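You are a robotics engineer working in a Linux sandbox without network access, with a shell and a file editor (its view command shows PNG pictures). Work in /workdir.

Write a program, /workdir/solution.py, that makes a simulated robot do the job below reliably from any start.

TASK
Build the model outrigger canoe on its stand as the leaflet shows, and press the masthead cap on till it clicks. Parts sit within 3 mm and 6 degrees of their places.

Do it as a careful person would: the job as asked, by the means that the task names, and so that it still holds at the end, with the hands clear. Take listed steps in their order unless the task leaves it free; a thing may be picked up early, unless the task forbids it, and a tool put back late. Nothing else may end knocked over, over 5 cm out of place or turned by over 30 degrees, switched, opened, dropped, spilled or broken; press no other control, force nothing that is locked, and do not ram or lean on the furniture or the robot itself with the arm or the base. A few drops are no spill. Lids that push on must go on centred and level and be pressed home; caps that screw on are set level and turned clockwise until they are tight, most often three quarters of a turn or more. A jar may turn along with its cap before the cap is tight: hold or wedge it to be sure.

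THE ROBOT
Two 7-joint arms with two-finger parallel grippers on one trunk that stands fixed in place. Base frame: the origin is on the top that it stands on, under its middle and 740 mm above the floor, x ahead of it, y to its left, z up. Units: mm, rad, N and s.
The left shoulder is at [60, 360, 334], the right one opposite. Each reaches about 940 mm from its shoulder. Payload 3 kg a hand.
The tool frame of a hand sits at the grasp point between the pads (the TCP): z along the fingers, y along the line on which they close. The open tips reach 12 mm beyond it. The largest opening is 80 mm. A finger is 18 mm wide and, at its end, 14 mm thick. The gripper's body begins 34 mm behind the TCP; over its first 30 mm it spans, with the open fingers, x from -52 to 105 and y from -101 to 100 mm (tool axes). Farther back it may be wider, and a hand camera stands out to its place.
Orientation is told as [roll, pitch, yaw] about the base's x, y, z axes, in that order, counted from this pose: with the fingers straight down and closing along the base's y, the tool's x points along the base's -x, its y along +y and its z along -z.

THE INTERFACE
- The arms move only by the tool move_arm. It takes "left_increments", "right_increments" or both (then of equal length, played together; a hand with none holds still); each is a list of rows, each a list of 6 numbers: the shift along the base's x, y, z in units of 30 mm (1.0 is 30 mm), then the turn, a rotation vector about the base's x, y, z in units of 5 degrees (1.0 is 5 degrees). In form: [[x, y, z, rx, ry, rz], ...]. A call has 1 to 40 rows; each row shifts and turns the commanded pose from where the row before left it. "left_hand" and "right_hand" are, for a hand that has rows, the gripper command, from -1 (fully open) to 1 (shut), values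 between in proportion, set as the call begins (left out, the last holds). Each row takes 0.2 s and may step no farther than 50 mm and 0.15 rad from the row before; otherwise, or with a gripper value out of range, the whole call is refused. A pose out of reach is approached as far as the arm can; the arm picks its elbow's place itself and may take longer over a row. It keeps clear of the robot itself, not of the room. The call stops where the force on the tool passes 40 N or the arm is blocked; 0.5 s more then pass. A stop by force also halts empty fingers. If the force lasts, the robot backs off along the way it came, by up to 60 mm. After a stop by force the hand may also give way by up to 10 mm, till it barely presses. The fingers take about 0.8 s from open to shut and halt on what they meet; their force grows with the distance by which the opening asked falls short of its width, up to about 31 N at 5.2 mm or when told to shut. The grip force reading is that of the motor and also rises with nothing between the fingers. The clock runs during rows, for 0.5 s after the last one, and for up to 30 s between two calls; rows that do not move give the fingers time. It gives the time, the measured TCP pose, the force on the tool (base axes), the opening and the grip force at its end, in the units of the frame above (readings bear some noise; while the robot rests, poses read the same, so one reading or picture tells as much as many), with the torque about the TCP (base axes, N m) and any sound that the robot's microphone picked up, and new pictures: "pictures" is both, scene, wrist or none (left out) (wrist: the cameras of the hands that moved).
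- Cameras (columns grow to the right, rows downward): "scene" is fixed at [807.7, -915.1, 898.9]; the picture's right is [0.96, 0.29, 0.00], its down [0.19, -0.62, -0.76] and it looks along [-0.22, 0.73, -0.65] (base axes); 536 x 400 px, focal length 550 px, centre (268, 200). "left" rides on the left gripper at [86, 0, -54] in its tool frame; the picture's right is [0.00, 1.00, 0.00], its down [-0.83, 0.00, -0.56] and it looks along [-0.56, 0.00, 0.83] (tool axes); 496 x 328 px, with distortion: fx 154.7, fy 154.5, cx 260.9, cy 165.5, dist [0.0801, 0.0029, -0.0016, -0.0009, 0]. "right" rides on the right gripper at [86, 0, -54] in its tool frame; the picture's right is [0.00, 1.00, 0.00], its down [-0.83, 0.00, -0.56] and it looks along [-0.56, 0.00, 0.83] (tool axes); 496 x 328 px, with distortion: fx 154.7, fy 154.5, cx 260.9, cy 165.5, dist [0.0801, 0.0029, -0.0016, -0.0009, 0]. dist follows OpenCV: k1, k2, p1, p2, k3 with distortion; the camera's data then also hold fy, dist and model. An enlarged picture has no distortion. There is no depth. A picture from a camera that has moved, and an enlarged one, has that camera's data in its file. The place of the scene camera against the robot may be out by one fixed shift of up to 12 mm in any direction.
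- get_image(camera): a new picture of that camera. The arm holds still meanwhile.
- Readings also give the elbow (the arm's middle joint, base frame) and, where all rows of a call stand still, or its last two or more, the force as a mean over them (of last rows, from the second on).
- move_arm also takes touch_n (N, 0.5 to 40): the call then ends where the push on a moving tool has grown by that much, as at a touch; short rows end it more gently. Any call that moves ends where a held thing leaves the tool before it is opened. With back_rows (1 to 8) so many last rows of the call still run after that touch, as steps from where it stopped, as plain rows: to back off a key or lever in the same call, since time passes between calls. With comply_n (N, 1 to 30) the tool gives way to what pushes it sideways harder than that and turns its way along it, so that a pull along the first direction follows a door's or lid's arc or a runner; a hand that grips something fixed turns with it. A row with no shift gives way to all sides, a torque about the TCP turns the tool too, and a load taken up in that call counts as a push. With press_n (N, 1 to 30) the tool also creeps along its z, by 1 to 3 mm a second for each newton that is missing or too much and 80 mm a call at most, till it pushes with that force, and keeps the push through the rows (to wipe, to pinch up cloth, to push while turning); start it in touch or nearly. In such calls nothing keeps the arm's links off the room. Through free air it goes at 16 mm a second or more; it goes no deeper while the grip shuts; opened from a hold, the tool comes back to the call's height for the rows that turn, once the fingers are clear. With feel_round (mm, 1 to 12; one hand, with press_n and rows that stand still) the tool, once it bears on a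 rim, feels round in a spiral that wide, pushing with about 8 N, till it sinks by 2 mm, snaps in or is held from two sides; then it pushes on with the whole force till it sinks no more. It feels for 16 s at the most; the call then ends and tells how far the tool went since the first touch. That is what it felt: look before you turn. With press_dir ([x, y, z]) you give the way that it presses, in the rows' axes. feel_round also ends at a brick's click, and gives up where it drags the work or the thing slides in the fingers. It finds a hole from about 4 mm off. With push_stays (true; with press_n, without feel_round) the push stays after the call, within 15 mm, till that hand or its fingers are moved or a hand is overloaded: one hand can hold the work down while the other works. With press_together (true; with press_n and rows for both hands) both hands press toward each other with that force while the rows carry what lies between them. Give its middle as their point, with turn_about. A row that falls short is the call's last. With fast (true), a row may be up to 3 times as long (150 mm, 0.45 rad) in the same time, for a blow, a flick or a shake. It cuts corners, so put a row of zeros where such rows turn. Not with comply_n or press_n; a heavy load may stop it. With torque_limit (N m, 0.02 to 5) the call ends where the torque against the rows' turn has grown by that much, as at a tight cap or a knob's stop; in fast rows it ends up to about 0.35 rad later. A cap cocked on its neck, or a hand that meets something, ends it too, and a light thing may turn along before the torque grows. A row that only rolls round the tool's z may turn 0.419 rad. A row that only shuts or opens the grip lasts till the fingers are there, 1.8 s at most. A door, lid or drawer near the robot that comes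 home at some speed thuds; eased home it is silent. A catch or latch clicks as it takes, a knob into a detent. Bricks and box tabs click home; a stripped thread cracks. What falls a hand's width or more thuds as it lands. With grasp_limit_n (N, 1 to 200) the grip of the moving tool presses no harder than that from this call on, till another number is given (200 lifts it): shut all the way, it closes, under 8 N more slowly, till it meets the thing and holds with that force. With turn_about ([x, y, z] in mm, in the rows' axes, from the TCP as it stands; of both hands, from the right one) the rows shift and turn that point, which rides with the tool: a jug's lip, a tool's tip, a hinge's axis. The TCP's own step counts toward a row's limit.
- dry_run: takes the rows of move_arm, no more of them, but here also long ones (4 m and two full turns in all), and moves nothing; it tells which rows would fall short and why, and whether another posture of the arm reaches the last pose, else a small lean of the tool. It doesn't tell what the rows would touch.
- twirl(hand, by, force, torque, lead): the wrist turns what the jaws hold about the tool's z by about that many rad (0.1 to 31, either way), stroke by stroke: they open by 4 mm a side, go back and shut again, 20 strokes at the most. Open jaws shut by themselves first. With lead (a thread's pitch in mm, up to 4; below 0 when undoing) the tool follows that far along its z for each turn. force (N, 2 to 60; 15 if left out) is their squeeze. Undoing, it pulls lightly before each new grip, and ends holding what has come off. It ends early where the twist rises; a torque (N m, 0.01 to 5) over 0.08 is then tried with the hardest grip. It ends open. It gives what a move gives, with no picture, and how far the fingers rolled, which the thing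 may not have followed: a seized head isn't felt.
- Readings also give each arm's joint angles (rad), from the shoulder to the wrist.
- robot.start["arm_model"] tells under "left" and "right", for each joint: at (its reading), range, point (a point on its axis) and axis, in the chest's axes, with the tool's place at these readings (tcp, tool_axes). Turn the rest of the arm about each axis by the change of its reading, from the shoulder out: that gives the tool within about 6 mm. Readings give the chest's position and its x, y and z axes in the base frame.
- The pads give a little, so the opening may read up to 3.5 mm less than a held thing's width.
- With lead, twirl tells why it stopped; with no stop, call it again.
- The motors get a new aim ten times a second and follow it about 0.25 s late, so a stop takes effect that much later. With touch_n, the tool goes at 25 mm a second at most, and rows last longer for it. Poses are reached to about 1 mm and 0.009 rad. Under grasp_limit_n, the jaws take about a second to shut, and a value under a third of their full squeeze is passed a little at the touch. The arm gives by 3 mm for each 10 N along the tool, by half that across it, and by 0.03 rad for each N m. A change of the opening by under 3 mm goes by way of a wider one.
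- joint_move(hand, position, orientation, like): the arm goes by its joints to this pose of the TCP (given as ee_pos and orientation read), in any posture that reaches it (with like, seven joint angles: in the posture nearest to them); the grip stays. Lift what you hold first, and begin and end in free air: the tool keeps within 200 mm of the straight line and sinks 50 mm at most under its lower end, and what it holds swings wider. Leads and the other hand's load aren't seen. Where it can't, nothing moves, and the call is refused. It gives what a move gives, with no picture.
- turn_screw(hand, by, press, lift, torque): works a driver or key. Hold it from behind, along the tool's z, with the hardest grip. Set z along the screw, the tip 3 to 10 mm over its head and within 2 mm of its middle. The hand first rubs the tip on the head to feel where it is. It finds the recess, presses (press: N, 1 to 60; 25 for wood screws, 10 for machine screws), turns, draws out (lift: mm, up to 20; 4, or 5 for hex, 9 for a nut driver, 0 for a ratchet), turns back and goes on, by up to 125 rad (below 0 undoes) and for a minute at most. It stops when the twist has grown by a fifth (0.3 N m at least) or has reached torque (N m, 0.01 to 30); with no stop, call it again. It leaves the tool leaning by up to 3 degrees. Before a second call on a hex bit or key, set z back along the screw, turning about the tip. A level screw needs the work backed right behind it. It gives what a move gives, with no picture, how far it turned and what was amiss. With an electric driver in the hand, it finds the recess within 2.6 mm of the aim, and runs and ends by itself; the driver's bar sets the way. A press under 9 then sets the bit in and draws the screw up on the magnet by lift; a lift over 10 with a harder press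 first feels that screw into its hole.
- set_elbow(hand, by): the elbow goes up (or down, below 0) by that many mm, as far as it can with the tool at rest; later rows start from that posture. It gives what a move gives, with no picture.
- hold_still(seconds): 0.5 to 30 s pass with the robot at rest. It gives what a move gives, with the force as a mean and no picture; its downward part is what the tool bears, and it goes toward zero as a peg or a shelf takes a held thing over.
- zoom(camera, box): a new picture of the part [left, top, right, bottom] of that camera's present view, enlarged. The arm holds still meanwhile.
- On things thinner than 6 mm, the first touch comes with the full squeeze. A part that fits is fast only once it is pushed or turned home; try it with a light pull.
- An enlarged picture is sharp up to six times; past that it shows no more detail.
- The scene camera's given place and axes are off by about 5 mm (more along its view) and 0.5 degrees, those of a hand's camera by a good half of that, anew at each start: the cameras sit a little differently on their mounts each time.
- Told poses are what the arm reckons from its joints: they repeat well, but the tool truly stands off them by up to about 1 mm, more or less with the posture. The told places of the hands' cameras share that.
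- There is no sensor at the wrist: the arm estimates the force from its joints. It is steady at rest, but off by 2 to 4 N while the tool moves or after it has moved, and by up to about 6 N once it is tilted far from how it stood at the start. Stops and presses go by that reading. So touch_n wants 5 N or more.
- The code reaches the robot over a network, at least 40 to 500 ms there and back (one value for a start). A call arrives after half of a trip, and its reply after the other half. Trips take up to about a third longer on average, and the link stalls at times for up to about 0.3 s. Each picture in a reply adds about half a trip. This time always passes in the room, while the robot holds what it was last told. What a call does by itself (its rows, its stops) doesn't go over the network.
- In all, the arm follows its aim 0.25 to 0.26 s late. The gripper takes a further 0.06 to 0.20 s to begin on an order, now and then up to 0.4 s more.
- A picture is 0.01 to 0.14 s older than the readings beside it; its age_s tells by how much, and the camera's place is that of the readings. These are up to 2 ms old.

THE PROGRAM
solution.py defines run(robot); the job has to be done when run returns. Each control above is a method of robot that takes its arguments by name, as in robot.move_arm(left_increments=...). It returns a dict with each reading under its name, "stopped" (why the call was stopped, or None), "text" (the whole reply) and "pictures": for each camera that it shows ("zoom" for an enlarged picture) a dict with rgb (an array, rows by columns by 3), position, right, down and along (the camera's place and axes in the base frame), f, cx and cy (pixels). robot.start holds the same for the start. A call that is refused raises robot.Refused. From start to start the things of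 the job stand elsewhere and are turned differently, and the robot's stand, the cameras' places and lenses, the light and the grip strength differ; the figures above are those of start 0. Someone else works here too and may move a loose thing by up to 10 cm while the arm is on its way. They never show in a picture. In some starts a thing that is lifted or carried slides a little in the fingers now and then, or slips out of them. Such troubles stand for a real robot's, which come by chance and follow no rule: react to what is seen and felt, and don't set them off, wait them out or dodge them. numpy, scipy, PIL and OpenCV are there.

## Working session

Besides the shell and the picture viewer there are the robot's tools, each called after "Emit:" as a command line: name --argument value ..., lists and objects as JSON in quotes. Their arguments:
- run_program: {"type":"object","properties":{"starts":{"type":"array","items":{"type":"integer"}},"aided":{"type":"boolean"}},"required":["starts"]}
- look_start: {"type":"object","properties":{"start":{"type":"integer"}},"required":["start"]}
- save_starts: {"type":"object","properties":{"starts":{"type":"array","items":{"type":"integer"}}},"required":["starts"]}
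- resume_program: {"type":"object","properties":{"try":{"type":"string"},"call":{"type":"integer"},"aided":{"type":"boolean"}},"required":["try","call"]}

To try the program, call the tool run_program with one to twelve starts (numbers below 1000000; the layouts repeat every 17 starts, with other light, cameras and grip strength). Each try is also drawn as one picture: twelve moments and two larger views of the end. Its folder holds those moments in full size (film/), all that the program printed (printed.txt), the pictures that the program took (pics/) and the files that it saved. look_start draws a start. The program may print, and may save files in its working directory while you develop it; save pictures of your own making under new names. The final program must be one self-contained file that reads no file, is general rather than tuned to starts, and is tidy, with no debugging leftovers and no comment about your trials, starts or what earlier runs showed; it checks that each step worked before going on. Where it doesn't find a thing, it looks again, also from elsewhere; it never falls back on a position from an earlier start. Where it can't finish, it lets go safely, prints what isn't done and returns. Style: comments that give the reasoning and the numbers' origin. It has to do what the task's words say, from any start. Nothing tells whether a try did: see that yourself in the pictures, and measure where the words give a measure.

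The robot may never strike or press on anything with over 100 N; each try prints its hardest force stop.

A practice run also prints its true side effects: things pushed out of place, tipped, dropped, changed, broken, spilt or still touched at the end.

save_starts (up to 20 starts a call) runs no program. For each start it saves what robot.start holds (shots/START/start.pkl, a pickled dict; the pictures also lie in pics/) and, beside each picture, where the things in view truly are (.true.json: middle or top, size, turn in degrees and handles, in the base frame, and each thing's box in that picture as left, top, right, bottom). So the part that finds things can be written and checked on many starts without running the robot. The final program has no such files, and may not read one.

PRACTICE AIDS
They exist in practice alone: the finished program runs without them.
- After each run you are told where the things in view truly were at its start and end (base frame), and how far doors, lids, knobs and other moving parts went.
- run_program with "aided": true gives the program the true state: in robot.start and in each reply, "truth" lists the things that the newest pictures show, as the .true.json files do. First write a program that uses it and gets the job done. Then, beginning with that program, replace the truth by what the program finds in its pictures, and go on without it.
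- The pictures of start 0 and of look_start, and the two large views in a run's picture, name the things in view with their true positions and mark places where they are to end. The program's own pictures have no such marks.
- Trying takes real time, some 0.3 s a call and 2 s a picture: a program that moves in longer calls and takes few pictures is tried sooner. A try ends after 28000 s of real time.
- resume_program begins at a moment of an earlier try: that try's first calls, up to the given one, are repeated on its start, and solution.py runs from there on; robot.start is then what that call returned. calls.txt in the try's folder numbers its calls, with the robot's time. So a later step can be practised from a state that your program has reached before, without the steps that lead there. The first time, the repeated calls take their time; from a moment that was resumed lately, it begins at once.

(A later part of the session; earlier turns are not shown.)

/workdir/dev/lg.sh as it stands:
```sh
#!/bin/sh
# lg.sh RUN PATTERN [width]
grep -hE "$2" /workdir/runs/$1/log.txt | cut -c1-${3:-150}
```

```bash
cd /workdir && cat src/70_build.py
```

```text
# ----------------------------------------------------------------------------------------------
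# Building.
# ----------------------------------------------------------------------------------------------

LIMIT_MM, LIMIT_DEGREES = 2.5, 4.5      # the task's 3 mm and 6 degrees, less the error in measuring


class Place:
    """Where a part belongs: on the parts in some other places, or on the stand.

    Its play lets it rock and twist there, and its weight makes it sag (all in degrees)."""

    def __init__(self, kind, bearers, position, yaw=0, rock=0.05, twist=0.5, sag=(0, 0, 0)):
        self.kind, self.bearers, self.on_bearer = kind, bearers, upright(position, yaw)
        self.play, self.sag = (0.5, 0.5, 0.25, rock, rock, twist), pose(rotation=turn(sag))
        self.on_stand = bearers[0].on_stand @ self.on_bearer if bearers else self.on_bearer
        self.part, self.tries = None, 0


def leaflet_places():
    """The places in the leaflet's order. Its first step is the stand, which is set up already."""
    hull = Place(HULL, [], (0, 0, 0))
    floats = [Place(FLOAT, [], (0, y, 0), rock=0.3) for y in (-80, 80)]
    booms = [Place(BOOM, [hull, *floats], (x, 0, DECK), 90) for x in (60, -60)]
    seat = Place(SEAT, [hull], (-99, 0, DECK), twist=1.5)
    block = Place(BLOCK, [hull], (8, 0, DECK), twist=1)
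    rudder = Place(RUDDER, [hull], (-153, 0, DECK), rock=1.5, twist=2.5, sag=(0, -2, 0))
    tiller = Place(TILLER, [rudder], (0, 0, 20), rock=1, twist=2.5, sag=(0, 3, 0))
    mast = Place(MAST, [block], (0, 0, 0), rock=1.5, sag=(-1, -1.3, 0))
    sail = Place(SAIL, [mast], (0, 0, 135), rock=1.5, twist=2.5, sag=SAIL_SAG)
    cap = Place(CAP, [mast], (0, 0, 162 - CAP.depth), rock=1)
    return [hull, *floats, *booms, seat, block, rudder, tiller, mast, sail, cap]


class Builder(Bench):
    TRIES = 8       # for each place

    def __init__(self, robot):
        super().__init__(robot)
        self.places = leaflet_places()
        self.carry = None

    # Knowing the model.

    def model(self):
        return [place.part for place in self.places if place.part]

    def loose(self):
        return [part for part in self.parts if part not in self.model()]

    def to_come(self, raised=0):
        """The finished model as it will stand, or so many mm higher."""
        return [Thing("", place.kind.shape, shifted(self.stand.pose @ place.on_stand, raised * Z))
                for place in self.places]

    def stack(self, place):
        """The part in a place, and all that it bears."""
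        return [place.part] + [part for rider in self.places if rider.part and rider.bearers[:1] == [place]
                               for part in self.stack(rider)]

    def goal(self, place):
        """The pose of a seated part, from where its bearers are seen to be."""
        if not place.bearers:
            return self.stand.pose @ place.on_bearer
        first, *floats = [bearer.part for bearer in place.bearers]
        base = first.kind.twin_of(first.pose, self.stand.pose)
        goal = base @ place.on_bearer
        if floats:      # a boom has to meet their pins too: share out the misfit
            pins = [goal[:3, 3]] + [apply(FLOAT.twin_of(part.pose, base), place.on_bearer[:3, 3])
                                    for part in floats]
            goal = pose(np.average(pins, 0, (2, 1, 1)),
                        swing(goal[:3, 0], pins[2] - pins[1]) @ goal[:3, :3])
        return goal

    def fit_model(self, views, centre):
        """The arms are true to about 1 mm only, so the model is measured anew from each posture."""
        firm = [self.stand] + [part for part in self.model() if part.kind not in (MAST, SAIL, CAP)]
        fit = Fit(firm, views, self.others(), (1.2, 1.2, 0.5, 0.05, 0.05, 0.3), pose(centre))
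        log("model", fit.score, fit.count, fit.change)
        if fit.score < GLIMPSED:
            fit.undo()
        return fit.score >= GLIMPSED

    def follow_board(self, views):
        """Finds the board again after a push, with all that is on it."""
        load = [part for part in self.parts if part.pose is not None and part.corners[:, 2].min() > 9]
        fit = Fit([self.board, self.stand] + load, views, self.others(), 10 * FLAT)
        log("followed", fit.score, fit.count, fit.change)
        if fit.score < GLIMPSED:
            fit.undo()
            raise Trouble("the model is not where it was")

    def fit_seated(self, place, views):
        """Measures a part within the play that it has in its place."""
        fit = Fit(self.stack(place), views, self.others(), place.play, place.part.pose)
        log("seated", place.part.name, fit.score, fit.count, fit.change)
        if fit.score < GLIMPSED:
            fit.undo()

    def fit_bearers(self, place, views):
        self.fit_model(views, self.goal(place)[:3, 3])
        for bearer in place.bearers:
            self.fit_seated(bearer, views)

    def has_clicked(self):
        """The cap snaps as it takes, and pops if it comes loose again."""
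        return [sound for sound in self.sounds if sound in ("snap", "click", "pop")][-1:] not in ([], ["pop"])

    def sits_well(self, part, place):
        mm, degrees = part.offset_from(self.goal(place) @ place.sag)
        log("sits", part.name, mm, degrees, difference(part.kind.twin_of(self.goal(place), part.pose), part.pose))
        return mm < LIMIT_MM and degrees < LIMIT_DEGREES and (part.kind is not CAP or self.has_clicked())

    def accept(self, part, place):
        """Counts a part that has just been located as built in, if it sits well in the place."""
        if part.offset_from(self.goal(place))[0] > 40:
            return False
        self.fit_bearers(place, part.views)
        if not self.sits_well(part, place):
            return False
        place.part, part.pose = part, part.kind.twin_of(self.goal(place) @ place.sag, part.pose)
        self.fit_seated(place, part.views)
        return True

    def looks_right(self, place, evidence):
        """A half hidden part fits the pictures in several poses; one of the best has to sit well."""
        part, before = place.part, place.part.pose
        fits = [(choose(part, [guess], evidence, 1, is_bare=False), self.sits_well(part, place))
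                for guess in (before, self.goal(place) @ place.sag)]
        log("review", part.name, fits)
        part.pose = before
        return any(sits_well and score > max(GLIMPSED, max(fits)[0] - 0.03) for score, sits_well in fits)

    def review(self):
        """Looks the model over from two sides, and gives the places whose parts look amiss."""
        views = [arm.look(around(part.corners, 30)) for arm in self.go_round(self.stand)
                 for part in self.model() if part.kind in (HULL, BLOCK, RUDDER, SAIL, CAP)]
        if not self.fit_model(views, self.stand.middle):
            self.follow_board(views)
        amiss = []
        for place in filter(lambda place: place.part, self.places):
            self.fit_seated(place, views)
            if not self.looks_right(place, Evidence(views, self.others(place.part))):
                amiss.append(place)
        dump("review", self.stand, views, self)
        return amiss

    # Putting a part in.

    def plan(self, part, goals, obstacles=None):
        """The last step in boldness is kept for when things turn out otherwise than planned."""
        for boldness in range(2 if part.has_lacked_room else 1):
            for arm in self.by_nearness(part.middle):
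                plan = Plan(arm, arm.chains[boldness], part, goals, obstacles or self.others(part))
                if plan.found:
                    return plan
        return None

    def take(self, part, plan):
        self.carry = Carry(self, part, plan)
        self.carry.grip()
        return self.carry

    def look_at_place(self, carry, place):
        """The part in the hand hides its own place, so the hand steps aside, to either side."""
        arm, hover, views = carry.arm, carry.arm.aim, []
        keys = apply(self.goal(place), place.kind.keys + place.kind.depth * Z)
        region = around(keys, {HULL: 110, FLOAT: 50}.get(place.kind, 32))
        relief, skin = carry.relief(), laden_skin(carry.part.shape, carry.held)
        stops, rise = [], 0
        for side in (28, -28):
            aside = shifted(hover, side * unit(hover[:3, 1] * (1, 1, 0)))
            need = -relief.room(apply(np.array(line(hover, aside, 7)), skin), 4).min()
            if need < 20:
                stops, rise = stops + [aside], max(rise, need)
        for stop in [shifted(aside, rise * Z) for aside in stops] + [hover]:
            path = line(arm.aim, shifted(hover, rise * Z), 14) + line(shifted(hover, rise * Z), stop, 14)
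            if carry.check(arm.move(path)):
                raise Trouble(f"the {carry.part.name} met something over its place")
            arm.settle()
            carry.check()
            views.append(arm.look(region, carry.part))
        held, carry.part.pose = carry.part.pose, None       # each view knows where it was then
        self.fit_bearers(place, views)
        dump("mate", place.bearers[0].part if place.bearers else self.stand, views, self)
        carry.part.pose = held

    def press_home(self, carry, goal, may_feel):
        """Lowers the part into its seat from where it is. Tells whether it got there."""
        arm, part = carry.arm, carry.part
        seat, way = carry.tool_for(goal), goal[:3, 2]

        def height():
            return (arm.tool - seat)[:3, 3] @ way

        # Aiming 3 mm too deep presses it home with about 7 N.
        carry.move_to(shifted(arm.aim, -(height() + 3) * way), 1.5, touch_n=TOUCH)
        log("down", (arm.tool - seat)[:3, 3], arm.force)
        if may_feel and height() > 2:
            carry.check(arm.move([arm.aim] * 3, press_n=TOUCH, press_dir=(-way).tolist(), feel_round=4))
            log("felt", (arm.tool - seat)[:3, 3], arm.force)
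        if part.kind is CAP:
            # Each further mm adds about 2 N. Pressing on hard after the click would spring the cap.
            for _ in range(10):
                if not self.has_clicked() and abs(height()) < 4:
                    carry.move_to(shifted(arm.aim, -way), 1)
                    log("cap", (arm.tool - seat)[:3, 3], arm.force)
            return self.has_clicked()
        carry.look_at_part()
        keys = part.kind.keys
        proud = (apply(part.kind.twin_of(part.pose, goal), keys) - apply(goal, keys)) @ way
        log("proud", proud, part.offset_from(goal))
        return -4 < proud.min() and proud.max() < 2

    def insert(self, carry, place):
        depth, on_mast = place.kind.depth, place.kind in (SAIL, CAP)
        carry.bring_over(self.goal(place), depth + HOVER)
        for attempt in range(5):
            self.look_at_place(carry, place)
            carry.look_at_part()
            goal = self.goal(place)
            seat, way = carry.tool_for(goal), goal[:3, 2]
            if attempt and on_mast:
                # The mast rocks away from a part that feels round on it. So each further try aims
                # off to another side, by about as much as the masthead's chamfer takes up.
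                seat = shifted(seat, 1.2 * turn(90 * attempt * Z) @ X)
            carry.check(carry.arm.ease_to(shifted(seat, (depth + 2) * way), 9 * way, touch_n=TOUCH))
            if self.press_home(carry, goal, attempt and not on_mast):
                return
            carry.move_to(shifted(carry.arm.tool, (seat - carry.arm.tool)[:3, 3] @ way * way
                                  + (depth + HOVER) * way), 4)
        raise Trouble(f"the {carry.part.name} does not go into its place")

    def put_in(self, part, places):
        twins = part.kind.twins
        plan = self.plan(part, np.concatenate([self.goal(place) @ twins for place in places]))
        if not plan or (plan.cost > AWKWARD and not part.was_lifted and not part.has_lacked_room):
            self.lay_aside(part)
            part.has_lacked_room = True
            raise Trouble(f"no grip on the {part.name} suited its place, so it was laid down anew")
        place = places[plan.goal_index // len(twins)]
        carry = self.take(part, plan)
        carry.lift()
        self.insert(carry, place)
        carry.let_go()
        return place

    def is_started(self, part, place):
        """Whether a part is on its pegs or in its hole, if not yet home or not yet straight."""
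        goal = self.goal(place)
        off = difference(goal, part.kind.twin_of(part.pose, goal))
        return (np.hypot(*off[:2]) < 3 and off[2] < part.kind.depth - 2 and np.hypot(*off[3:5]) < 12
                and (abs(off[5]) < 12 or part.kind is SAIL))

    def set_right(self, part, place):
        """Straightens a part and presses it home. Pulling it off might take its bearers along."""
        goal = self.goal(place)
        goal = shifted(goal, (part.kind.twin_of(part.pose, goal) - goal)[:3, 3] * (1, 1, 0))
        # The fingers slide down past the cap, which is no wider than the sail's collar under it.
        plan = self.plan(part, goal @ part.kind.twins, self.others(part, self.places[-1].part))
        if not plan:
            part.has_lacked_room = True
            raise Trouble(f"the hand has no room to set the {part.name} right")
        plan.goal = plan.origin
        carry = self.take(part, plan)
        seat = carry.tool_for(goal)
        carry.move_to(shifted(seat, (carry.arm.tool - seat)[2, 3] * Z), 1.5, touch_n=TOUCH)
        if not self.press_home(carry, goal, True):
            carry.lift()
            self.insert(carry, place)
        carry.let_go()

    def free_spots(self, part):
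        """Three places on the bare board with room for the part and, round it, for the hand."""
        heights = Relief(self.others(part) + self.to_come()).heights
        bare, low = (cv2.distanceTransform(np.uint8(free), cv2.DIST_L2, 3)
                     for free in (np.abs(heights - BOARD_TOP) < 2, heights < 45))
        worth = np.minimum(bare, part.shape.radius + 25) + np.minimum(low, 130) / 5
        for _ in range(3):
            x, y = np.unravel_index(worth.argmax(), worth.shape)
            worth[x - 80:x + 80, y - 80:y + 80] = 0
            yield (*(Relief.CORNER + (x, y)), BOARD_TOP)

    def plan_aside(self, part):
        """A way into the open, as near to upright as the hand can turn the part in one go.

        If it can be done, the part is laid so that some grip will then suit its place."""
        spots = [upright(spot, yaw) for spot in self.free_spots(part) for yaw in range(0, 360, 30)]
        goals = next(thing.pose for thing in self.to_come() if thing.shape is part.shape) @ part.kind.twins
        laid, first = Part(part.kind), None
        for rest in part.kind.rests:
            poses = spots @ part.shape.resting(rest)
            while len(poses) and (plan := self.plan(part, poses)):
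                laid.pose, first, poses = plan.goal, first or plan, np.delete(poses, plan.goal_index, 0)
                if self.plan(laid, goals, self.others(part)):
                    return plan
            if first:
                break
        return first

    def lay_aside(self, part):
        plan = self.plan_aside(part)
        if not plan:
            part.has_lacked_room = True
            raise Trouble(f"the hand has no room to grip the {part.name}")
        carry = self.take(part, plan)
        carry.lift()
        carry.bring_over(plan.goal, HOVER + 4)
        carry.set_down(carry.tool_for(plan.goal))

    def fill(self, part, places):
        """Gets a part into one of some places, and sees that it sits well there."""
        self.locate(part)
        place = min(places, key=lambda place: part.offset_from(self.goal(place)))
        if self.accept(part, place):
            return
        if self.is_started(part, place):
            self.set_right(part, place)
        else:
            place = self.put_in(part, places)
        if part.kind is SAIL:       # let go, it sags on the mast and draws the mast over as far again
            mast = pose(place.bearers[0].part.pose[:3, 3], self.stand.pose[:3, :3]) @ place.sag
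            place.bearers[0].part.pose, part.pose = mast, mast @ place.on_bearer @ place.sag
        self.locate(part)
        if not self.accept(part, place):
            raise Trouble(f"the {part.name} does not sit as it should")

    # The whole job.

    def clear_ground(self):
        """Moves the parts that the growing model would put out of reach, while they can be had."""
        for part in self.parts:
            if part.pose is not None and not part.is_measured:      # the holders are out of the way
                turn_at = [place.kind for place in self.places].index(part.kind)
                # The pose is only a guess so far; the 25 mm are to be on the safe side.
                obstacles = [self.board, self.stand] + self.to_come(25)[:turn_at]
                if not self.plan(part, part.kind.squared(part.pose) @ part.kind.twins, obstacles):
                    log("in the way", part.name)
                    for _ in range(3):
                        with reported():
                            self.locate(part)
                            self.lay_aside(part)
                            break
                        self.free_hands()

    def clear_places(self, places):
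        """Lays aside other parts that have come to lie where these places are."""
        taken = Relief([Thing("", place.kind.shape, self.goal(place)) for place in places])

        def is_in_the_way(part):
            return taken.under(apply(part.pose, part.shape.skin(160)[0]), 2).any()

        for part in self.loose():
            if part.kind is not places[0].kind and part.pose is not None and is_in_the_way(part):
                self.locate(part)
                if is_in_the_way(part):
                    self.lay_aside(part)

    def free_hands(self):
        """Puts back what a hand still holds or, failing that, sets it down right where it is."""
        for way_out in (Carry.put_back, Carry.put_down):
            if self.carry and self.carry.held is not None:
                with reported():
                    way_out(self.carry)

    def reopen(self, places):
        """Marks places as still to be done, unless other parts rest on them."""
        for place in reversed(places):
            if not any(rider.part and place in rider.bearers for rider in self.places):
                place.part = None

    def work_on(self, place):
        places = [p for p in self.places if p.kind is place.kind and not p.part]
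        parts = [part for part in self.loose() if part.kind is place.kind]
        # One of two equal parts may lie in the other's way; but what has been lifted is seen through.
        part = next((p for p in parts if p.was_lifted), parts[place.tries // 2 % len(parts)])
        log("=====", part.name, max(arm.reply["clock"] for arm in self.arms), usage())
        try:
            self.clear_places(places)
            self.fill(part, places)
        except Trouble as trouble:
            print(trouble)
            log("TROUBLE", trouble)
            place.tries += 1
            self.free_hands()
            if isinstance(trouble, Dropped):
                self.locate(self.carry.part)
            if isinstance(trouble, Dropped) or place.tries % 3 == 0:     # more may have moved
                self.reopen(self.review() if self.model() else [])
                self.take_stock(self.loose())

    def build(self):
        """Gives the places that are not done."""
        for _ in range(3):
            while todo := [place for place in self.places if not place.part]:
                if todo[0].tries >= self.TRIES:
                    return todo
                with reported():
                    self.work_on(todo[0])
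            amiss = self.review()
            self.reopen(amiss)
            if all(place.part for place in amiss):
                break
        return amiss


def run(robot):
    builder = Builder(robot)
    undone = builder.places
    with reported():
        builder.survey()
        builder.clear_ground()
        undone = builder.build()
    for arm in builder.arms:
        with reported():
            builder.park(arm)
    if undone:
        print("Not done, or not seen to be right:", ", ".join(place.kind.name for place in undone))
    else:
        print("The canoe is built and its cap has clicked.")
    log("END", [place.kind.name for place in undone], builder.sounds, usage())
```

```bash
cd /workdir && cat src/65_carry.py
```

```text
# ----------------------------------------------------------------------------------------------
# Handling one part.
# ----------------------------------------------------------------------------------------------

TOUCH = 12.0        # N; the arm's force reading is off by up to 6 N, and this harms no part
HOVER = 14.0        # mm between a carried part and whatever it is to go on or into


class Carry:
    """One part, from the moment the hand comes for it until the hand has let go."""

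    def __init__(self, bench, part, plan):
        self.bench, self.part, self.plan, self.arm = bench, part, plan, plan.arm
        self.held = None        # the part's pose in the tool frame, while it is between the pads
        self.gap = None         # the opening that the fingers shut to

    def relief(self):
        return Relief(self.bench.others(self.part))

    def check(self, stopped=None):
        """Follows the part after a move, and passes on why that move was stopped."""
        arm, part = self.arm, self.part
        if stopped:
            arm.settle()
        part.pose = arm.tool @ self.held
        if arm.gap < self.gap - 2:
            fall = -max(0, self.relief().room(apply(part.pose, part.shape.skin(160)[0]), 0)) * Z
            part.pose, part.is_measured, self.held = shifted(part.pose, fall), False, None
            if arm.gap > 1.5:       # the fingers have caught it by a thinner place
                arm.move(line(arm.aim, shifted(arm.aim, fall), 3), touch_n=TOUCH / 2)
            arm.open(self.plan.width)
            raise Dropped(f"the {part.name} has slipped out of the fingers")
        return stopped

    def move_to(self, tool, step, **options):
        return self.check(self.arm.move(line(self.arm.aim, tool, step), **options))

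    def grip(self):
        arm, part, plan, bench = self.arm, self.part, self.plan, self.bench
        part.pose = plan.origin
        part.misses.append(part.pose @ plan.grip)       # till it has been lifted
        if not bench.go(arm, backed(part.pose @ plan.grip), plan.pick_gap):
            raise Trouble(f"there is no way to the {part.name}")
        view = arm.look(around(part.corners, 6))
        fit = Fit([part], [view], bench.others(), slack(part.shape, 1))
        log("ready", fit.score, fit.count, fit.change)
        has_moved = fit.score < GLIMPSED or np.abs(fit.change[:3]).max() > 4
        fit.undo()
        dump("ready", part, [view], bench)
        if has_moved:
            raise Trouble(f"the {part.name} is no longer where it was")
        Fit([part], part.views + [view], bench.others(), slack(part.shape, 1), search=False)
        part.pose = part.kind.twin_of(part.pose, plan.origin)
        grasp = part.pose @ plan.grip
        stopped = arm.ease_to(grasp, -20 * grasp[:3, 2], touch_n=TOUCH)
        if stopped and np.linalg.norm(difference(grasp, arm.tool)[:3]) > 2:
            log("met", difference(grasp, arm.tool), arm.force)
            arm.move(line(arm.aim, backed(arm.aim), 5))
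            raise Trouble(f"the fingers met something on their way to the {part.name}")
        arm.move([arm.aim] * 4, gap=0)
        log("gripped", arm.gap, plan.width, difference(grasp, arm.tool), arm.force)
        self.gap = arm.gap
        if not -3.5 < self.gap - plan.width < 2:    # the pads give by up to 3.5 mm
            arm.open(plan.pick_gap)
            raise Trouble(f"the fingers shut to {self.gap:.0f} mm on the {part.name}")
        # The pads centre and square the part; along them it stays as it lay.
        off = difference(grasp, arm.tool) * (1, 0, 1, 0, 1, 0)
        self.held = inverse(plan.grip @ pose(off[:3], turn(off[3:])))

    def lift(self):
        if self.move_to(shifted(self.arm.aim, self.part.kind.lift * Z), 4):
            raise Trouble(f"the {self.part.name} does not come free")
        self.part.misses, self.part.was_lifted = [], True
        self.look_at_part()

    def look_at_part(self):
        """Measures how the part sits in the hand: it may have slid or swung between the pads."""
        arm, part = self.arm, self.part
        arm.settle()
        self.check()
        if self.held[0, :3] @ unit(part.kind.blind) > 0.5:      # end on, it shows too few edges
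            return
        views = [arm.look(around(part.corners, 5))]
        if part.kind in (MAST, SAIL):       # their keys are small beside the whole
            views.append(arm.look(around(apply(part.pose, part.kind.keys), 25)))
        fits = []
        # A slide along the line of sight hardly shows, so the longer one is the better it has to fit.
        for mm, handicap in ((1, 0), (1, 0.03), (4, 0.1), (9, 0.12)):
            spread = (mm, 0.4, mm, 0.7, 2.5 * mm, 0.7 * np.sqrt(mm))
            fit = Fit([part], views, self.bench.others(), spread, arm.tool @ pose(PAD_MIDDLE * Z),
                      search=handicap > 0)
            if mm == 1 or fit.score > SEEN:
                fits.append((fit.score - handicap, fit.count, part.pose))
            if not handicap or fit.score - handicap > fits[0][0]: log("in hand", mm, fit.score, fit.count, fit.change, arm.gap)
            fit.undo()
            if fit.score > CERTAIN:
                break
        score, count, where = max(fits, key=lambda fit: fit[0])
        dump("hand", part, views, self.bench)
        if score >= GLIMPSED:
            part.pose, self.held = where, inverse(arm.tool) @ where
        elif count > 25:        # with fewer points in sight, a poor score tells nothing
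            raise Trouble(f"the {part.name} does not sit squarely between the pads")

    def tool_for(self, goal):
        """The tool pose that brings the part to goal, turned as it was planned."""
        return self.part.kind.twin_of(goal, self.plan.goal) @ inverse(self.held)

    def travel(self, *legs):
        stopped = self.check(self.arm.move(with_pauses(*legs)))
        if stopped:
            raise Trouble(f"carrying the {self.part.name} was stopped: {stopped}")

    def cross_to(self, tool):
        """Goes all the way to a pose but for the legs that lead down to it, and gives those."""
        way = self.arm.way_to(tool, self.relief(), laden_skin(self.part.shape, self.held))
        if way is None:
            raise Trouble(f"there is no way to carry the {self.part.name}")
        self.travel(*way.up, way.across)
        return way.down

    def bring_over(self, goal, height):
        """Carries the part to a height over goal, and makes sure that the hand has room there."""
        self.cross_to(shifted(self.tool_for(goal), height * Z))
        self.look_at_part()
        tool = self.tool_for(goal)
        hand = np.vstack([finger_skin(self.plan.width), PALM_SKIN])
        if self.relief().room(apply(tool, hand), 0) < -1.5:
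            raise Trouble(f"the {self.part.name} has slid so far that the hand would not fit")
        if self.move_to(shifted(tool, height * Z), 10):
            raise Trouble(f"the {self.part.name} met something on its way down")

    def set_down(self, tool):
        """Lowers the part to 2 mm under where it should bear; the arm gives that much at 7 N."""
        under_tips = self.relief().room(apply(tool, finger_skin(self.plan.width)), FINGER_MARGIN)
        if not self.check(self.arm.ease_to(shifted(tool, 8 * Z), 8 * Z, touch_n=TOUCH)):
            self.move_to(shifted(self.arm.aim, -(8 + np.clip(under_tips, -1, 2)) * Z), 1.5, touch_n=TOUCH)
        self.let_go()

    def put_back(self):
        tool = self.plan.origin @ inverse(self.held)
        if np.linalg.norm((tool - self.arm.tool)[:2, 3]) > 3:
            self.travel(*self.cross_to(shifted(tool, 30 * Z)))
            self.check(self.arm.ease_to(shifted(tool, 22 * Z), 8 * Z, touch_n=TOUCH))
        self.set_down(tool)

    def put_down(self):
        lowest = self.part.corners[:, 2].min()
        self.move_to(shifted(self.arm.aim, -lowest * Z), 3, touch_n=TOUCH / 2)
        self.let_go()

    def let_go(self):
        """Takes the push off first, lest the hand spring down as the fingers open."""
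        arm = self.arm
        self.move_to(shifted(arm.aim, max(0, (arm.tool - arm.aim)[2, 3] - 1) * Z), 3)
        arm.open(self.plan.width + LEAST_PLAY)
        self.held = None
        arm.move(line(arm.aim, backed(arm.aim), 5), gap=self.plan.put_gap)
```

```bash
cd /workdir && ls runs | tail -30 && dev/lg.sh 021_start5 'sail|TROUBLE|!|#11[0-9]|# 11[0-9]|# 12[0-9]|in hand' 190 | tail -60
```

```text
019_start38
019_start39
019_start40
019_start42
019_start46
019_start49
019_start50
019_start53
020_start0
020_start1
020_start10
020_start11
020_start13
020_start14
020_start15
020_start16
020_start3
020_start5
020_start7
020_start9
021_start0
021_start1
021_start10
021_start11
021_start15
021_start3
021_start4
021_start5
021_start7
021_start9
  guess sail (503.6 150.8 -1.92) (0.62 0.70 -0.35) 0.30 215 0.95
  guess sail (498.5 157.6 -9.70) (0.83 -0.48 -0.29) 0.18 291 0.95
  guess sail (510.2 133.4 22.0) (0.68 0.73 0.00) 0.72 597 0.84
  guess sail (510.1 133.6 22.1) (0.68 0.73 0.01) 0.72 574 0.84
  guess sail (509.8 140.4 25.8) (0.68 0.74 0.04) 0.37 583 0.81
  guess sail (506.3 137.3 10.8) (0.65 0.76 -0.03) 0.38 318 0.81
  guess sail (492.5 125.7 1.76) (0.73 0.69 -0.03) 0.06 121 0.73
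  guess sail (512.7 143.6 18.4) (0.67 0.73 0.18) 0.23 294 0.68
  guess sail (506.6 136.2 10.9) (0.65 0.76 -0.04) 0.39 324 0.82
  guess sail (512.6 142.0 17.4) (0.67 0.74 0.02) 0.16 346 0.77
  guess sail (508.0 131.3 33.7) (0.56 0.80 0.22) -0.10 541 0.66
  guess sail (513.7 144.0 29.0) (0.62 0.71 -0.33) 0.78 665 0.92
  guess sail (512.6 151.5 32.6) (0.63 0.71 -0.32) 0.68 678 0.89
  guess sail (508.4 139.7 23.6) (0.69 0.69 0.22) 0.35 378 0.75
  guess sail (513.8 144.0 28.8) (0.61 0.71 -0.34) 0.79 651 0.92
  guess sail (514.9 143.3 26.3) (0.55 0.70 -0.46) 0.94 604 0.92
  guess sail (515.1 143.3 26.4) (0.54 0.70 -0.46) 0.94 605 0.92
  guess sail (514.1 149.4 34.9) (0.62 0.70 -0.36) 0.68 661 0.87
  guess sail (515.6 147.2 38.8) (0.62 0.70 -0.35) 0.68 672 0.84
  guess sail (514.9 143.1 26.6) (0.55 0.70 -0.45) 0.93 546 0.92
  guess sail (510.9 145.7 39.1) (0.62 0.76 -0.19) 0.45 697 0.84
  guess sail (515.0 143.4 26.1) (0.54 0.70 -0.47) 0.95 605 0.92
  guess sail (512.6 143.5 23.2) (0.54 0.70 -0.47) 0.48 558 0.92
  guess sail (513.2 146.5 28.8) (0.62 0.70 -0.36) 0.76 655 0.91
  guess sail (514.8 143.3 26.0) (0.55 0.70 -0.46) 0.95 606 0.92
  guess sail (515.1 143.3 26.3) (0.54 0.70 -0.47) 0.95 607 0.92
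  guess sail (515.0 143.3 25.9) (0.54 0.70 -0.47) 0.95 607 0.92
inspect sail 0.95 (515.0 143.3 25.9) (0.54 0.70 -0.47) (-102.8 59.0 -9.45)
plan left sail cost 2.86 grip (0.00 -11.9 2.72) 18.00 34.00 34.00 [-135.88 (-19.7 -14.6 -0.00)] [-59.60 (0.36 15.5 0.00)] high 169.77 caution 1 legs 1 1 tries 3 19
plan left sail cost 2.90 grip (0.00 -11.9 2.72) 18.00 34.00 34.00 [-135.88 (-19.7 -14.6 -0.00)] [-29.60 (0.36 15.5 -0.00)] high 168.72 caution 1 legs 1 1 tries 4 23
plan left sail cost 2.95 grip (0.00 -11.9 2.72) 18.00 34.00 34.00 [-135.88 (-19.7 -14.6 -0.00)] [150.40 (0.36 15.5 -0.00)] high 169.20 caution 1 legs 1 1 tries 7 24
plan left sail cost 2.95 grip (0.00 -11.9 2.72) 18.00 34.00 34.00 [-135.88 (-19.7 -14.6 -0.00)] [0.40 (0.36 15.5 -0.00)] high 169.67 caution 1 legs 1 1 tries 7 24
plan left sail cost 2.97 grip (0.00 -11.9 2.72) 18.00 34.00 34.00 [-135.88 (-19.7 -14.6 -0.00)] [0.40 (0.36 15.5 -0.00)] high 169.20 caution 1 legs 1 1 tries 7 24
plan left sail cost 3.01 grip (0.00 -11.9 2.72) 18.00 34.00 34.00 [-135.88 (-19.7 -14.6 -0.00)] [120.40 (0.36 15.5 0.00)] high 168.90 caution 1 legs 1 1 tries 9 25
plan left sail cost 3.03 grip (0.00 -11.9 4.22) 18.00 28.00 34.00 [-135.88 (-19.7 -14.6 -0.00)] [30.40 (0.36 15.5 -0.00)] high 169.38 caution 1 legs 1 1 tries 9 25
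plan left sail cost 3.07 grip (0.00 -11.9 2.72) 18.00 34.00 34.00 [-135.88 (-19.7 -14.6 -0.00)] [90.40 (0.36 15.5 -0.00)] high 170.95 caution 1 legs 1 1 tries 9 27
plan left sail cost 3.07 grip (0.00 -11.9 2.72) 18.00 34.00 34.00 [-135.88 (-19.7 -14.6 -0.00)] [60.40 (0.36 15.5 0.00)] high 170.87 caution 1 legs 1 1 tries 10 27
plan left sail cost 3.20 grip (0.00 -10.5 0.11) 18.00 28.00 34.00 [-134.56 (-19.9 -21.8 -0.00)] [-149.62 (0.36 7.97 0.00)] high 167.78 caution 1 legs 1 1 tries 13 30
plan left sail cost 3.21 grip (0.00 -10.5 0.11) 18.00 28.00 34.00 [-134.56 (-19.9 -21.8 -0.00)] [-179.62 (0.36 7.97 0.00)] high 168.11 caution 1 legs 1 1 tries 14 30
plan left sail cost 3.21 grip (0.00 -10.5 0.11) 18.00 28.00 34.00 [-134.56 (-19.9 -21.8 -0.00)] [-179.62 (0.36 7.97 0.00)] high 167.46 caution 1 legs 1 1 tries 14 30
plan left sail cost 3.31 grip (0.00 -10.5 0.11) 18.00 28.00 34.00 [-134.56 (-19.9 -21.8 -0.00)] [-119.62 (0.36 7.97 -0.00)] high 168.01 caution 1 legs 1 1 tries 19 33
plan left sail cost 3.50 grip (0.00 -9.62 1.38) 18.00 28.00 34.00 [-141.05 (-19.6 14.2 -0.00)] [-59.50 (0.40 45.5 -0.00)] high 166.80 caution 1 legs 1 1 tries 22 36
plan left sail cost 3.61 grip (0.00 -9.62 1.38) 18.00 28.00 34.00 [-141.05 (-19.6 14.2 -0.00)] [30.50 (0.40 45.5 -0.00)] high 169.43 caution 1 legs 1 1 tries 25 41
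plan left sail cost 4.07 grip (0.00 -9.62 -0.12) 18.00 28.00 34.00 [-141.05 (-19.6 14.2 -0.00)] [150.50 (0.40 45.5 0.00)] high 219.14 caution 1 legs 1 1 tries 38 72
plan left sail cost 4.10 grip (0.00 -10.1 3.50) 18.00 34.00 34.00 [-138.47 (-19.4 -0.18 -0.00)] [-29.55 (0.38 30.5 -0.00)] high 167.77 caution 1 legs 1 1 tries 37 74
plan left sail cost 4.20 grip (0.00 -10.5 0.50) 18.00 28.00 34.00 [46.79 (20.3 29.0 -0.00)] [-29.64 (-0.36 -0.47 -0.00)] high 167.16 caution 1 legs 1 1 tries 42 82
plan right sail cost 2.98 grip (0.00 -5.12 10.1) 18.00 34.00 34.00 [-29.79 (-0.40 44.5 0.00)] [-179.99 (-0.01 -44.9 -0.00)] high 329.55 caution 1 legs 1 1 tries 1 1
in hand 1 0.90 587 (0.08 0.15 -0.75 0.17 -0.14 -0.05) 17.30
in hand 1 0.90 557 (-0.11 0.17 0.06 0.08 0.12 -0.05) 17.30
   ! 2658.00 stopped in row 12 (left hand): the held thing left the tool; the commanded pose is now the measured one None
TROUBLE the sail has slipped out of the fingers
  guess sail (507.3 147.6 39.7) (0.86 -0.50 0.01) 0.20 711 0.54
  guess sail (507.2 147.7 40.5) (0.86 -0.51 0.01) 0.20 724 0.53
  guess sail (512.0 148.8 22.0) (0.93 0.36 -0.00) 0.94 576 0.92
  guess sail (512.1 148.8 21.8) (0.93 0.36 -0.00) 0.94 574 0.92
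inspect sail 0.94 (512.1 148.8 21.8) (0.93 0.36 -0.00) (-78.3 53.4 -53.3)
  guess sail (511.5 148.9 22.6) (0.93 0.36 0.00) 0.95 677 0.85
inspect sail 0.95 (511.5 148.9 22.6) (0.93 0.36 0.00) (-78.0 53.3 -53.4)
stock sail 0.92
END [sail cap] [thud] cpu 512 rss 449
```

```bash
cd /workdir && cat src/22_parts.py && cat src/55_plan.py
```

```text
# ----------------------------------------------------------------------------------------------
# Parts: how each can be gripped, how it can lie, and how it goes into the model.
# ----------------------------------------------------------------------------------------------

PAD_SIDE = 18.0     # the pads are square
PAD_MIDDLE = 3.0    # so far beyond the TCP, since the tips reach 12 mm beyond it


def turns_about(*axes, centre=(0, 0, 0)):
    """No turn at all, and half turns about these axes."""
    return [np.eye(4)] + [nudge(pose(centre), np.r_[0, 0, 0, 180 * axis]) for axis in axes]


ROUND = [upright((0, 0, 0), yaw) for yaw in range(0, 360, 15)]


# A site for a grip: the closing axis, the box between the pads, a cost for sites that hold less
# firmly, and the rotation vector by which axis and box are turned.
Site = collections.namedtuple("Site", "axis corners cost slant", defaults=(0, (0, 0, 0)))


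def box_sites(x, y, z):
    """Across either pair of sides or, where the hand has no room for that, from corner to corner."""
    return [Site(X, box(x, y, z)), Site(Y, box(x, y, z)),
            Site(X, box(np.hypot(x, y) - 0.5, 2, z), 1.5, np.degrees(np.arctan2(y, x)) * Z)]


class Kind:
    """What equal parts have in common.

    paint   the colour to look for
    twins   the turns after which the part is the same as before
    sites   where it can be gripped
    keys    the points that have to meet a peg, hole or slot
    depth   how far it goes down from there to its seat
    homes   its places in the holders of the board, in the board's frame
    blind   the side from which the hand's camera sees it, or its place, badly, scaled by the cost"""

    def __init__(self, name, shape, paint, twins, sites, keys, depth, homes=(), blind=(0, 0, 0)):
        self.name, self.shape, self.paint, self.twins = name, shape, paint, np.array(twins)
        self.sites, self.keys, self.depth, self.homes = sites, np.array(keys, float), depth, homes
        self.blind, self.is_round = blind, twins is ROUND
        self.lift = max(20, depth) + 4      # frees it from its seat and from the deepest holder

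    def twin_of(self, where, near):
        """Of the poses in which a part is the same as at where, the one turned most like near."""
        if self.is_round:
            return pose(where[:3, 3], swing(near[:3, 2], where[:3, 2]) @ near[:3, :3])
        return max(where @ self.twins, key=lambda p: np.sum(p[:3, :3] * near[:3, :3]))

    def squared(self, where):
        """The same pose; but a round part is spun about its axis till its own y is level."""
        if not self.is_round:
            return where
        is_lying = 20 < angle(where[:3, 2], Z) < 160
        heading = np.degrees(np.arctan2(where[1, 2], where[0, 2])) if is_lying else 0
        return self.twin_of(where, upright((0, 0, 0), heading))

    def grips(self):
        """Tool poses in the part's frame, with the widths between the pads and their costs."""
        ticks = (np.arange(9) - 4) * PAD_SIDE / 9
        pad = np.array([(x, 0, z) for x in ticks for z in ticks])
        poses, widths, costs = [], [], []
        for axis, corners, extra, slant in self.sites:
            frame, middle, size = pose(rotation=turn(slant)), corners.mean(0), np.ptp(corners, axis=0)
            # A pad may overhang a small face, so that the fingertips keep off what lies below.
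            spans = [[0] if closing else np.linspace(-s / 2, s / 2, 9) if s > 40
                     else np.arange(-s / 2 - 4, s / 2 + 5.1, 1.5 if s < 25 else 4)
                     for closing, s in zip(axis, size)]
            spots = np.array(list(itertools.product(*spans)))
            lever = np.linalg.norm((apply(frame, middle + spots) - self.shape.centre_of_mass)[:, :2], axis=1)
            for side, pitch in itertools.product((axis, -axis), np.arange(0, 360, 7.5)):
                along = turn(pitch * axis) @ np.roll(axis, 1)
                axes = np.array([np.cross(side, along), side, along]).T
                blindness = max(0.0, apply(frame, axes[:, 0]) @ self.blind)     # the camera is on the tool's x side
                inside = np.clip((size / 2 - np.abs(spots[:, None] + pad @ axes.T)) / 2 + 0.5, 0, 1)
                area = inside.prod(2).mean(1) * PAD_SIDE ** 2
                share = area / np.minimum(size, PAD_SIDE)[axis == 0].prod()
                for k in np.flatnonzero(share > 0.35):
                    poses.append(frame @ pose(middle + spots[k] - PAD_MIDDLE * axes[:, 2], axes))
                    widths.append(size @ axis)
                    costs.append(extra + blindness + 3 * (1 - min(share[k], 1)) ** 2 + lever[k] / 60)
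        return np.array(poses), np.array(widths), np.array(costs)

    def rests(self):
        """The rotations in which it lies still on level ground, the most upright one first."""
        hull = Solid(self.paint, self.shape.corners)
        normals, centre = hull.planes[:, :3], self.shape.centre_of_mass
        heights = -(normals @ centre + hull.planes[:, 3])
        # Nothing stays balanced with its weight higher up than the hull has on its keel.
        stable = (hull.outside(centre + heights[:, None] * normals) < 1e-3) & (heights < 33)
        downs = []
        for down in normals[stable][np.argsort(heights[stable].round(1) + normals[stable, 2] / 50)]:
            if all(angle(self.twins[:, :3, :3] @ down, other).min() > 20 for other in downs):
                downs.append(down)
        return [self.squared(pose(rotation=swing(down, -Z)))[:3, :3]
                for down in sorted(downs, key=lambda down: down[2])]


HULL = Kind("hull", hull_shape(), TEAK, turns_about(),
            [Site(Y, box(90, 46, (35, DECK))), Site(X, box((-10.6, 26.6), 4, (45, 53.5)), 1.5)],
            [(-40, 0, 0), (40, 0, 0)], 8, [upright((-120, -60, BOARD_TOP), 90)])
FLOAT = Kind("float", float_shape(), BLUE, turns_about(Z),
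             [Site(Y, box(90, 20, (8, 16.7))), Site(X, box((55, 65), 4, (18, DECK)), 0.7),
              Site(Y, box((58, 62), 10, (18, DECK)), 1)],
             [(-25, 0, 0), (25, 0, 0)], 8, [upright((65, y, BOARD_TOP)) for y in (225, 280)])
BOOM = Kind("boom", boom_shape(), PINE, turns_about(Z, X, Y, centre=4.5 * Z),
            [Site(Y, box(90, 14, (0, 9))), Site(Z, box(90, 14, (0, 9)))],
            [(-80, 0, 0), (80, 0, 0)], 13, [upright((70, y, 19)) for y in (-255, -305)])
SEAT = Kind("seat", seat_shape(), YELLOW, turns_about(Z, X, Y, centre=4.5 * Z),
            box_sites(32, 34, (0, 9)), [(-9, 0, 0), (9, 0, 0)], 9)
BLOCK = Kind("mast block", block_shape(), DARK, turns_about(Z, X, Y, centre=9 * Z),
             box_sites(48, 32, (0, 18)), [(-16, 0, 0), (16, 0, 0)], 12)
RUDDER = Kind("rudder", rudder_shape(), RED, turns_about(),
              [Site(Y, box((-18, 6), 12, (2, 20))), Site(X, box((-18, 6), 12, (5, 20)), 0.7)],
              [(-3, 0, -13), (3, 0, -13)], 13, [upright((-130, -260, 48), 90)], blind=X)
TILLER = Kind("tiller", tiller_shape(), DARK, turns_about(),
              [Site(Y, box(22, 13, (0, 13))), Site(X, box((-11, 48), 6, (1, 7)), 0.7)],
              [(-3, 0, 0), (3, 0, 0)], 18, [upright((130, -178, 19), 90)], blind=-1.5 * X)
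MAST = Kind("mast", mast_shape(), PINE, ROUND,
            [Site(Y, box(4, 9.4, (101, 135))), Site(Y, box(4, 9.8, (5, 101)), 1.5)],
            [(0, 0, 0)], 18, [upright((70, 332, BOARD_TOP))])
SAIL_SAG = (-2.2, -3.3, 0)      # its collar has play, so it hangs out of level on post and mast
SAIL = Kind("sail", sail_shape(), CREAM, turns_about(),
            [Site(X, box(18, 16, (0, 16)), 0.5), Site(Y, box(8, (-8, 14), (4, 12)), 0.5),
             # If it has fallen on its collar: across the yard, or by either bare end of that.
             Site(Y, box((-125, 115), (8, 14), (4.3, 8.3)), 4, 37.3 * Y),
             *[Site(Z, box(x, (9, 13), (3.3, 9.3)), 4, 37.3 * Y) for x in ((118, 136), (-149, -131))]],
            [(0, 0, 0)], 27, [upright((-115, 245, 112.5), 90) @ pose(rotation=turn(SAIL_SAG))],
            blind=9 * Y)
CAP = Kind("cap", cap_shape(), RED, ROUND, [Site(Y, box(4, 15, (0, 13)))], [(0, 0, 0)], 11)


class Part(Thing):
    def __init__(self, kind):
        super().__init__(kind.name, kind.shape)
        self.kind = kind
        self.views = []             # the close pictures that its pose was taken from
        self.misses = []            # the tool poses from which it could not be picked up
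        self.is_measured = self.was_lifted = self.has_lacked_room = False

    def offset_from(self, where):
        """How far the part is from a pose, in mm and in degrees."""
        off = difference(self.kind.twin_of(where, self.pose), self.pose)
        return np.linalg.norm(off[:3]), np.linalg.norm(off[3:])


# ----------------------------------------------------------------------------------------------
# Choosing a grip that suits both where a part lies and where it has to go.
# ----------------------------------------------------------------------------------------------

# How much wider than a part the fingers open, the room that they then keep beside them, the cost.
PLAYS = [(16.0, 4, 0.0), (10.0, 3, 0.25), (7.0, 2, 0.6), (6.0, 1, 1.2)]
LEAST_PLAY = PLAYS[-1][0]
AWKWARD = 3.0       # the cost of a grip with two or three drawbacks at once


class End:
    """One end of a carry: what each grip costs with the part in each of some poses."""

    def __init__(self, arm, kind, poses, relief):
        self.kind, self.poses, self.relief = kind, poses, relief
        grips, widths, _ = kind.grips
        self.costs = np.full((len(poses), len(grips)), np.inf)
        self.gaps = {}
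        # A first sieve: the corners of the fingertips and of the plug box, the camera and the palm.
        palm = np.vstack([box(*PALM_BOXES[k]) for k in range(3)])
        for costs, where in zip(self.costs, poses):
            tools = where @ grips
            lean = angle(tools[:, :3, 2], -Z)
            # The last joint is in mid range with the camera turned 45 degrees off the shoulder.
            easy = turn(-45 * arm.outward * Z) @ unit((arm.shoulder - where[:3, 3]) * (1, 1, 0))
            for width in np.unique(widths):
                k = np.flatnonzero((widths == width) & (lean < 92))
                k = k[relief.room(apply(tools[k], palm), PALM_MARGIN) >= 0]
                tips = np.vstack([box(*spans) for spans in finger_boxes(width + LEAST_PLAY)[::3]])
                k = k[relief.room(apply(tools[k], tips), FINGER_MARGIN) >= 0]
                costs[k] = lean[k] / 120 + (lean[k] / 70) ** 2 + angle(tools[k, :3, 0], easy) / 500

    def tool(self, which, grip):
        return self.poses[which] @ self.kind.grips[0][grip]

    def examine(self, which, grip):
        """Tries the whole hand there, once, and raises the cost if it is cramped or does not fit."""
        if (which, grip) in self.gaps:
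            return False
        tool, width = self.tool(which, grip), self.kind.grips[1][grip]
        way = np.array([backed(tool, by) for by in (0, 8, 18, APPROACH)])
        palm = apply(way[::3], PALM_SKIN)
        gap, cost = None, np.inf
        if self.relief.room(palm, PALM_MARGIN).min() >= 0:
            for play, beside, cramped in PLAYS:
                room = min(self.relief.room(apply(way, finger_skin(g)), margin).min() + margin
                           for g, margin in ((width, FINGER_MARGIN), (width + play, beside)))
                if room >= FINGER_MARGIN:
                    gap = width + play
                    cost = (cramped + 0.2 * max(0, 2 * FINGER_MARGIN - room)
                            + 0.4 * (self.relief.room(palm, 2 * PALM_MARGIN).min() < 0))
                    break
        self.gaps[which, grip] = gap
        self.costs[which, grip] += cost
        return True

    def rule_out(self, which, grip):
        """If the arm cannot take up one grip, it cannot take up those that are nearly the same."""
        for costs, where in zip(self.costs, self.poses):
            tool, k = inverse(where) @ self.tool(which, grip), np.flatnonzero(np.isfinite(costs))
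            grips = self.kind.grips[0][k]
            is_near = np.linalg.norm((grips - tool)[:, :3, 3], axis=1) < 25
            costs[k[is_near & (turn_between(grips, tool) < 5)]] = np.inf


@functools.lru_cache(maxsize=None)
def fouls(kind, grip):
    """Whether anything but the pads would touch the part, in the grip or on the way there."""
    tool, width = kind.grips[0][grip], kind.grips[1][grip]
    return any(kind.shape.touches(apply(backed(tool, by), finger_skin(width + 2)), 0.5)
               or kind.shape.touches(apply(backed(tool, by), PALM_SKIN), PALM_MARGIN)
               for by in (0, 15, APPROACH))


def laden_skin(shape, held):
    """The outside of the hand together with a shape that it holds (tool frame)."""
    return np.vstack([HAND_SKIN, apply(held, np.vstack([shape.skin(400)[0], shape.corners]))])


class Plan:
    """The cheapest way for an arm to carry a part to one of some goals; found tells if there is any."""

    def __init__(self, arm, chain, part, goals, others):
        kind, relief, all_around = part.kind, Relief(others), Relief(others + [part])
        grips, widths, costs = kind.grips
        pick = End(arm, kind, kind.squared(part.pose) @ kind.twins, relief)
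        for tool in part.misses:        # what has failed once is tried again only as a last resort
            pick.costs += 1.5 * (turn_between(pick.poses[:, None] @ grips, tool) < 25)
        put = End(arm, kind, goals, relief)
        live = np.flatnonzero(np.isfinite(pick.costs.min(0) + put.costs.min(0)))
        # Where it makes no other difference, the part is turned as little as it can be.
        turning = turn_between(pick.poses[:, None], put.poses) / 400
        self.arm, self.found, routes = arm, False, 0
        while len(live) and routes < 250 and not self.found:
            totals = costs[live] + pick.costs[:, live].min(0) + put.costs[:, live].min(0)
            grip, self.cost = live[totals.argmin()], totals.min()
            live = live[np.isfinite(totals)]
            pairs = pick.costs[:, None, grip] + put.costs[:, grip] + turning
            a, b = np.unravel_index(pairs.argmin(), pairs.shape)
            if not len(live) or fouls(kind, grip):
                live = live[live != grip]
                continue
            if pick.examine(a, grip) or put.examine(b, grip):
                continue
            routes += 1
            grasp, release = pick.tool(a, grip), put.tool(b, grip)
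            coming = route(chain, arm.joints, arm.aim, backed(grasp), all_around, HAND_SKIN)
            lifted = shifted(grasp, kind.lift * Z)
            joints = coming and chain.trace(coming.joints, [grasp, lifted], relief)
            if joints is None:
                pick.rule_out(a, grip)
                continue
            going = route(chain, joints, lifted, release, relief, laden_skin(kind.shape, inverse(grips[grip])))
            if not going or chain.trace(going.joints, [backed(release)], relief) is None:
                put.rule_out(b, grip)
                continue
            self.found, self.grip, self.width = True, grips[grip], widths[grip]
            self.origin, self.goal, self.goal_index = pick.poses[a], put.poses[b], b
            self.pick_gap, self.put_gap = pick.gaps[a, grip], put.gaps[b, grip]
            log("plan", arm.side, part.name, "cost", self.cost, "grip", self.grip[:3, 3], self.width, self.pick_gap, self.put_gap, yaw_and_lean(grasp), yaw_and_lean(release), "high", going.across[-1][2, 3], "caution", chain.caution, "legs", len(coming.down), len(going.up), "tries", routes, len(pick.gaps))
```

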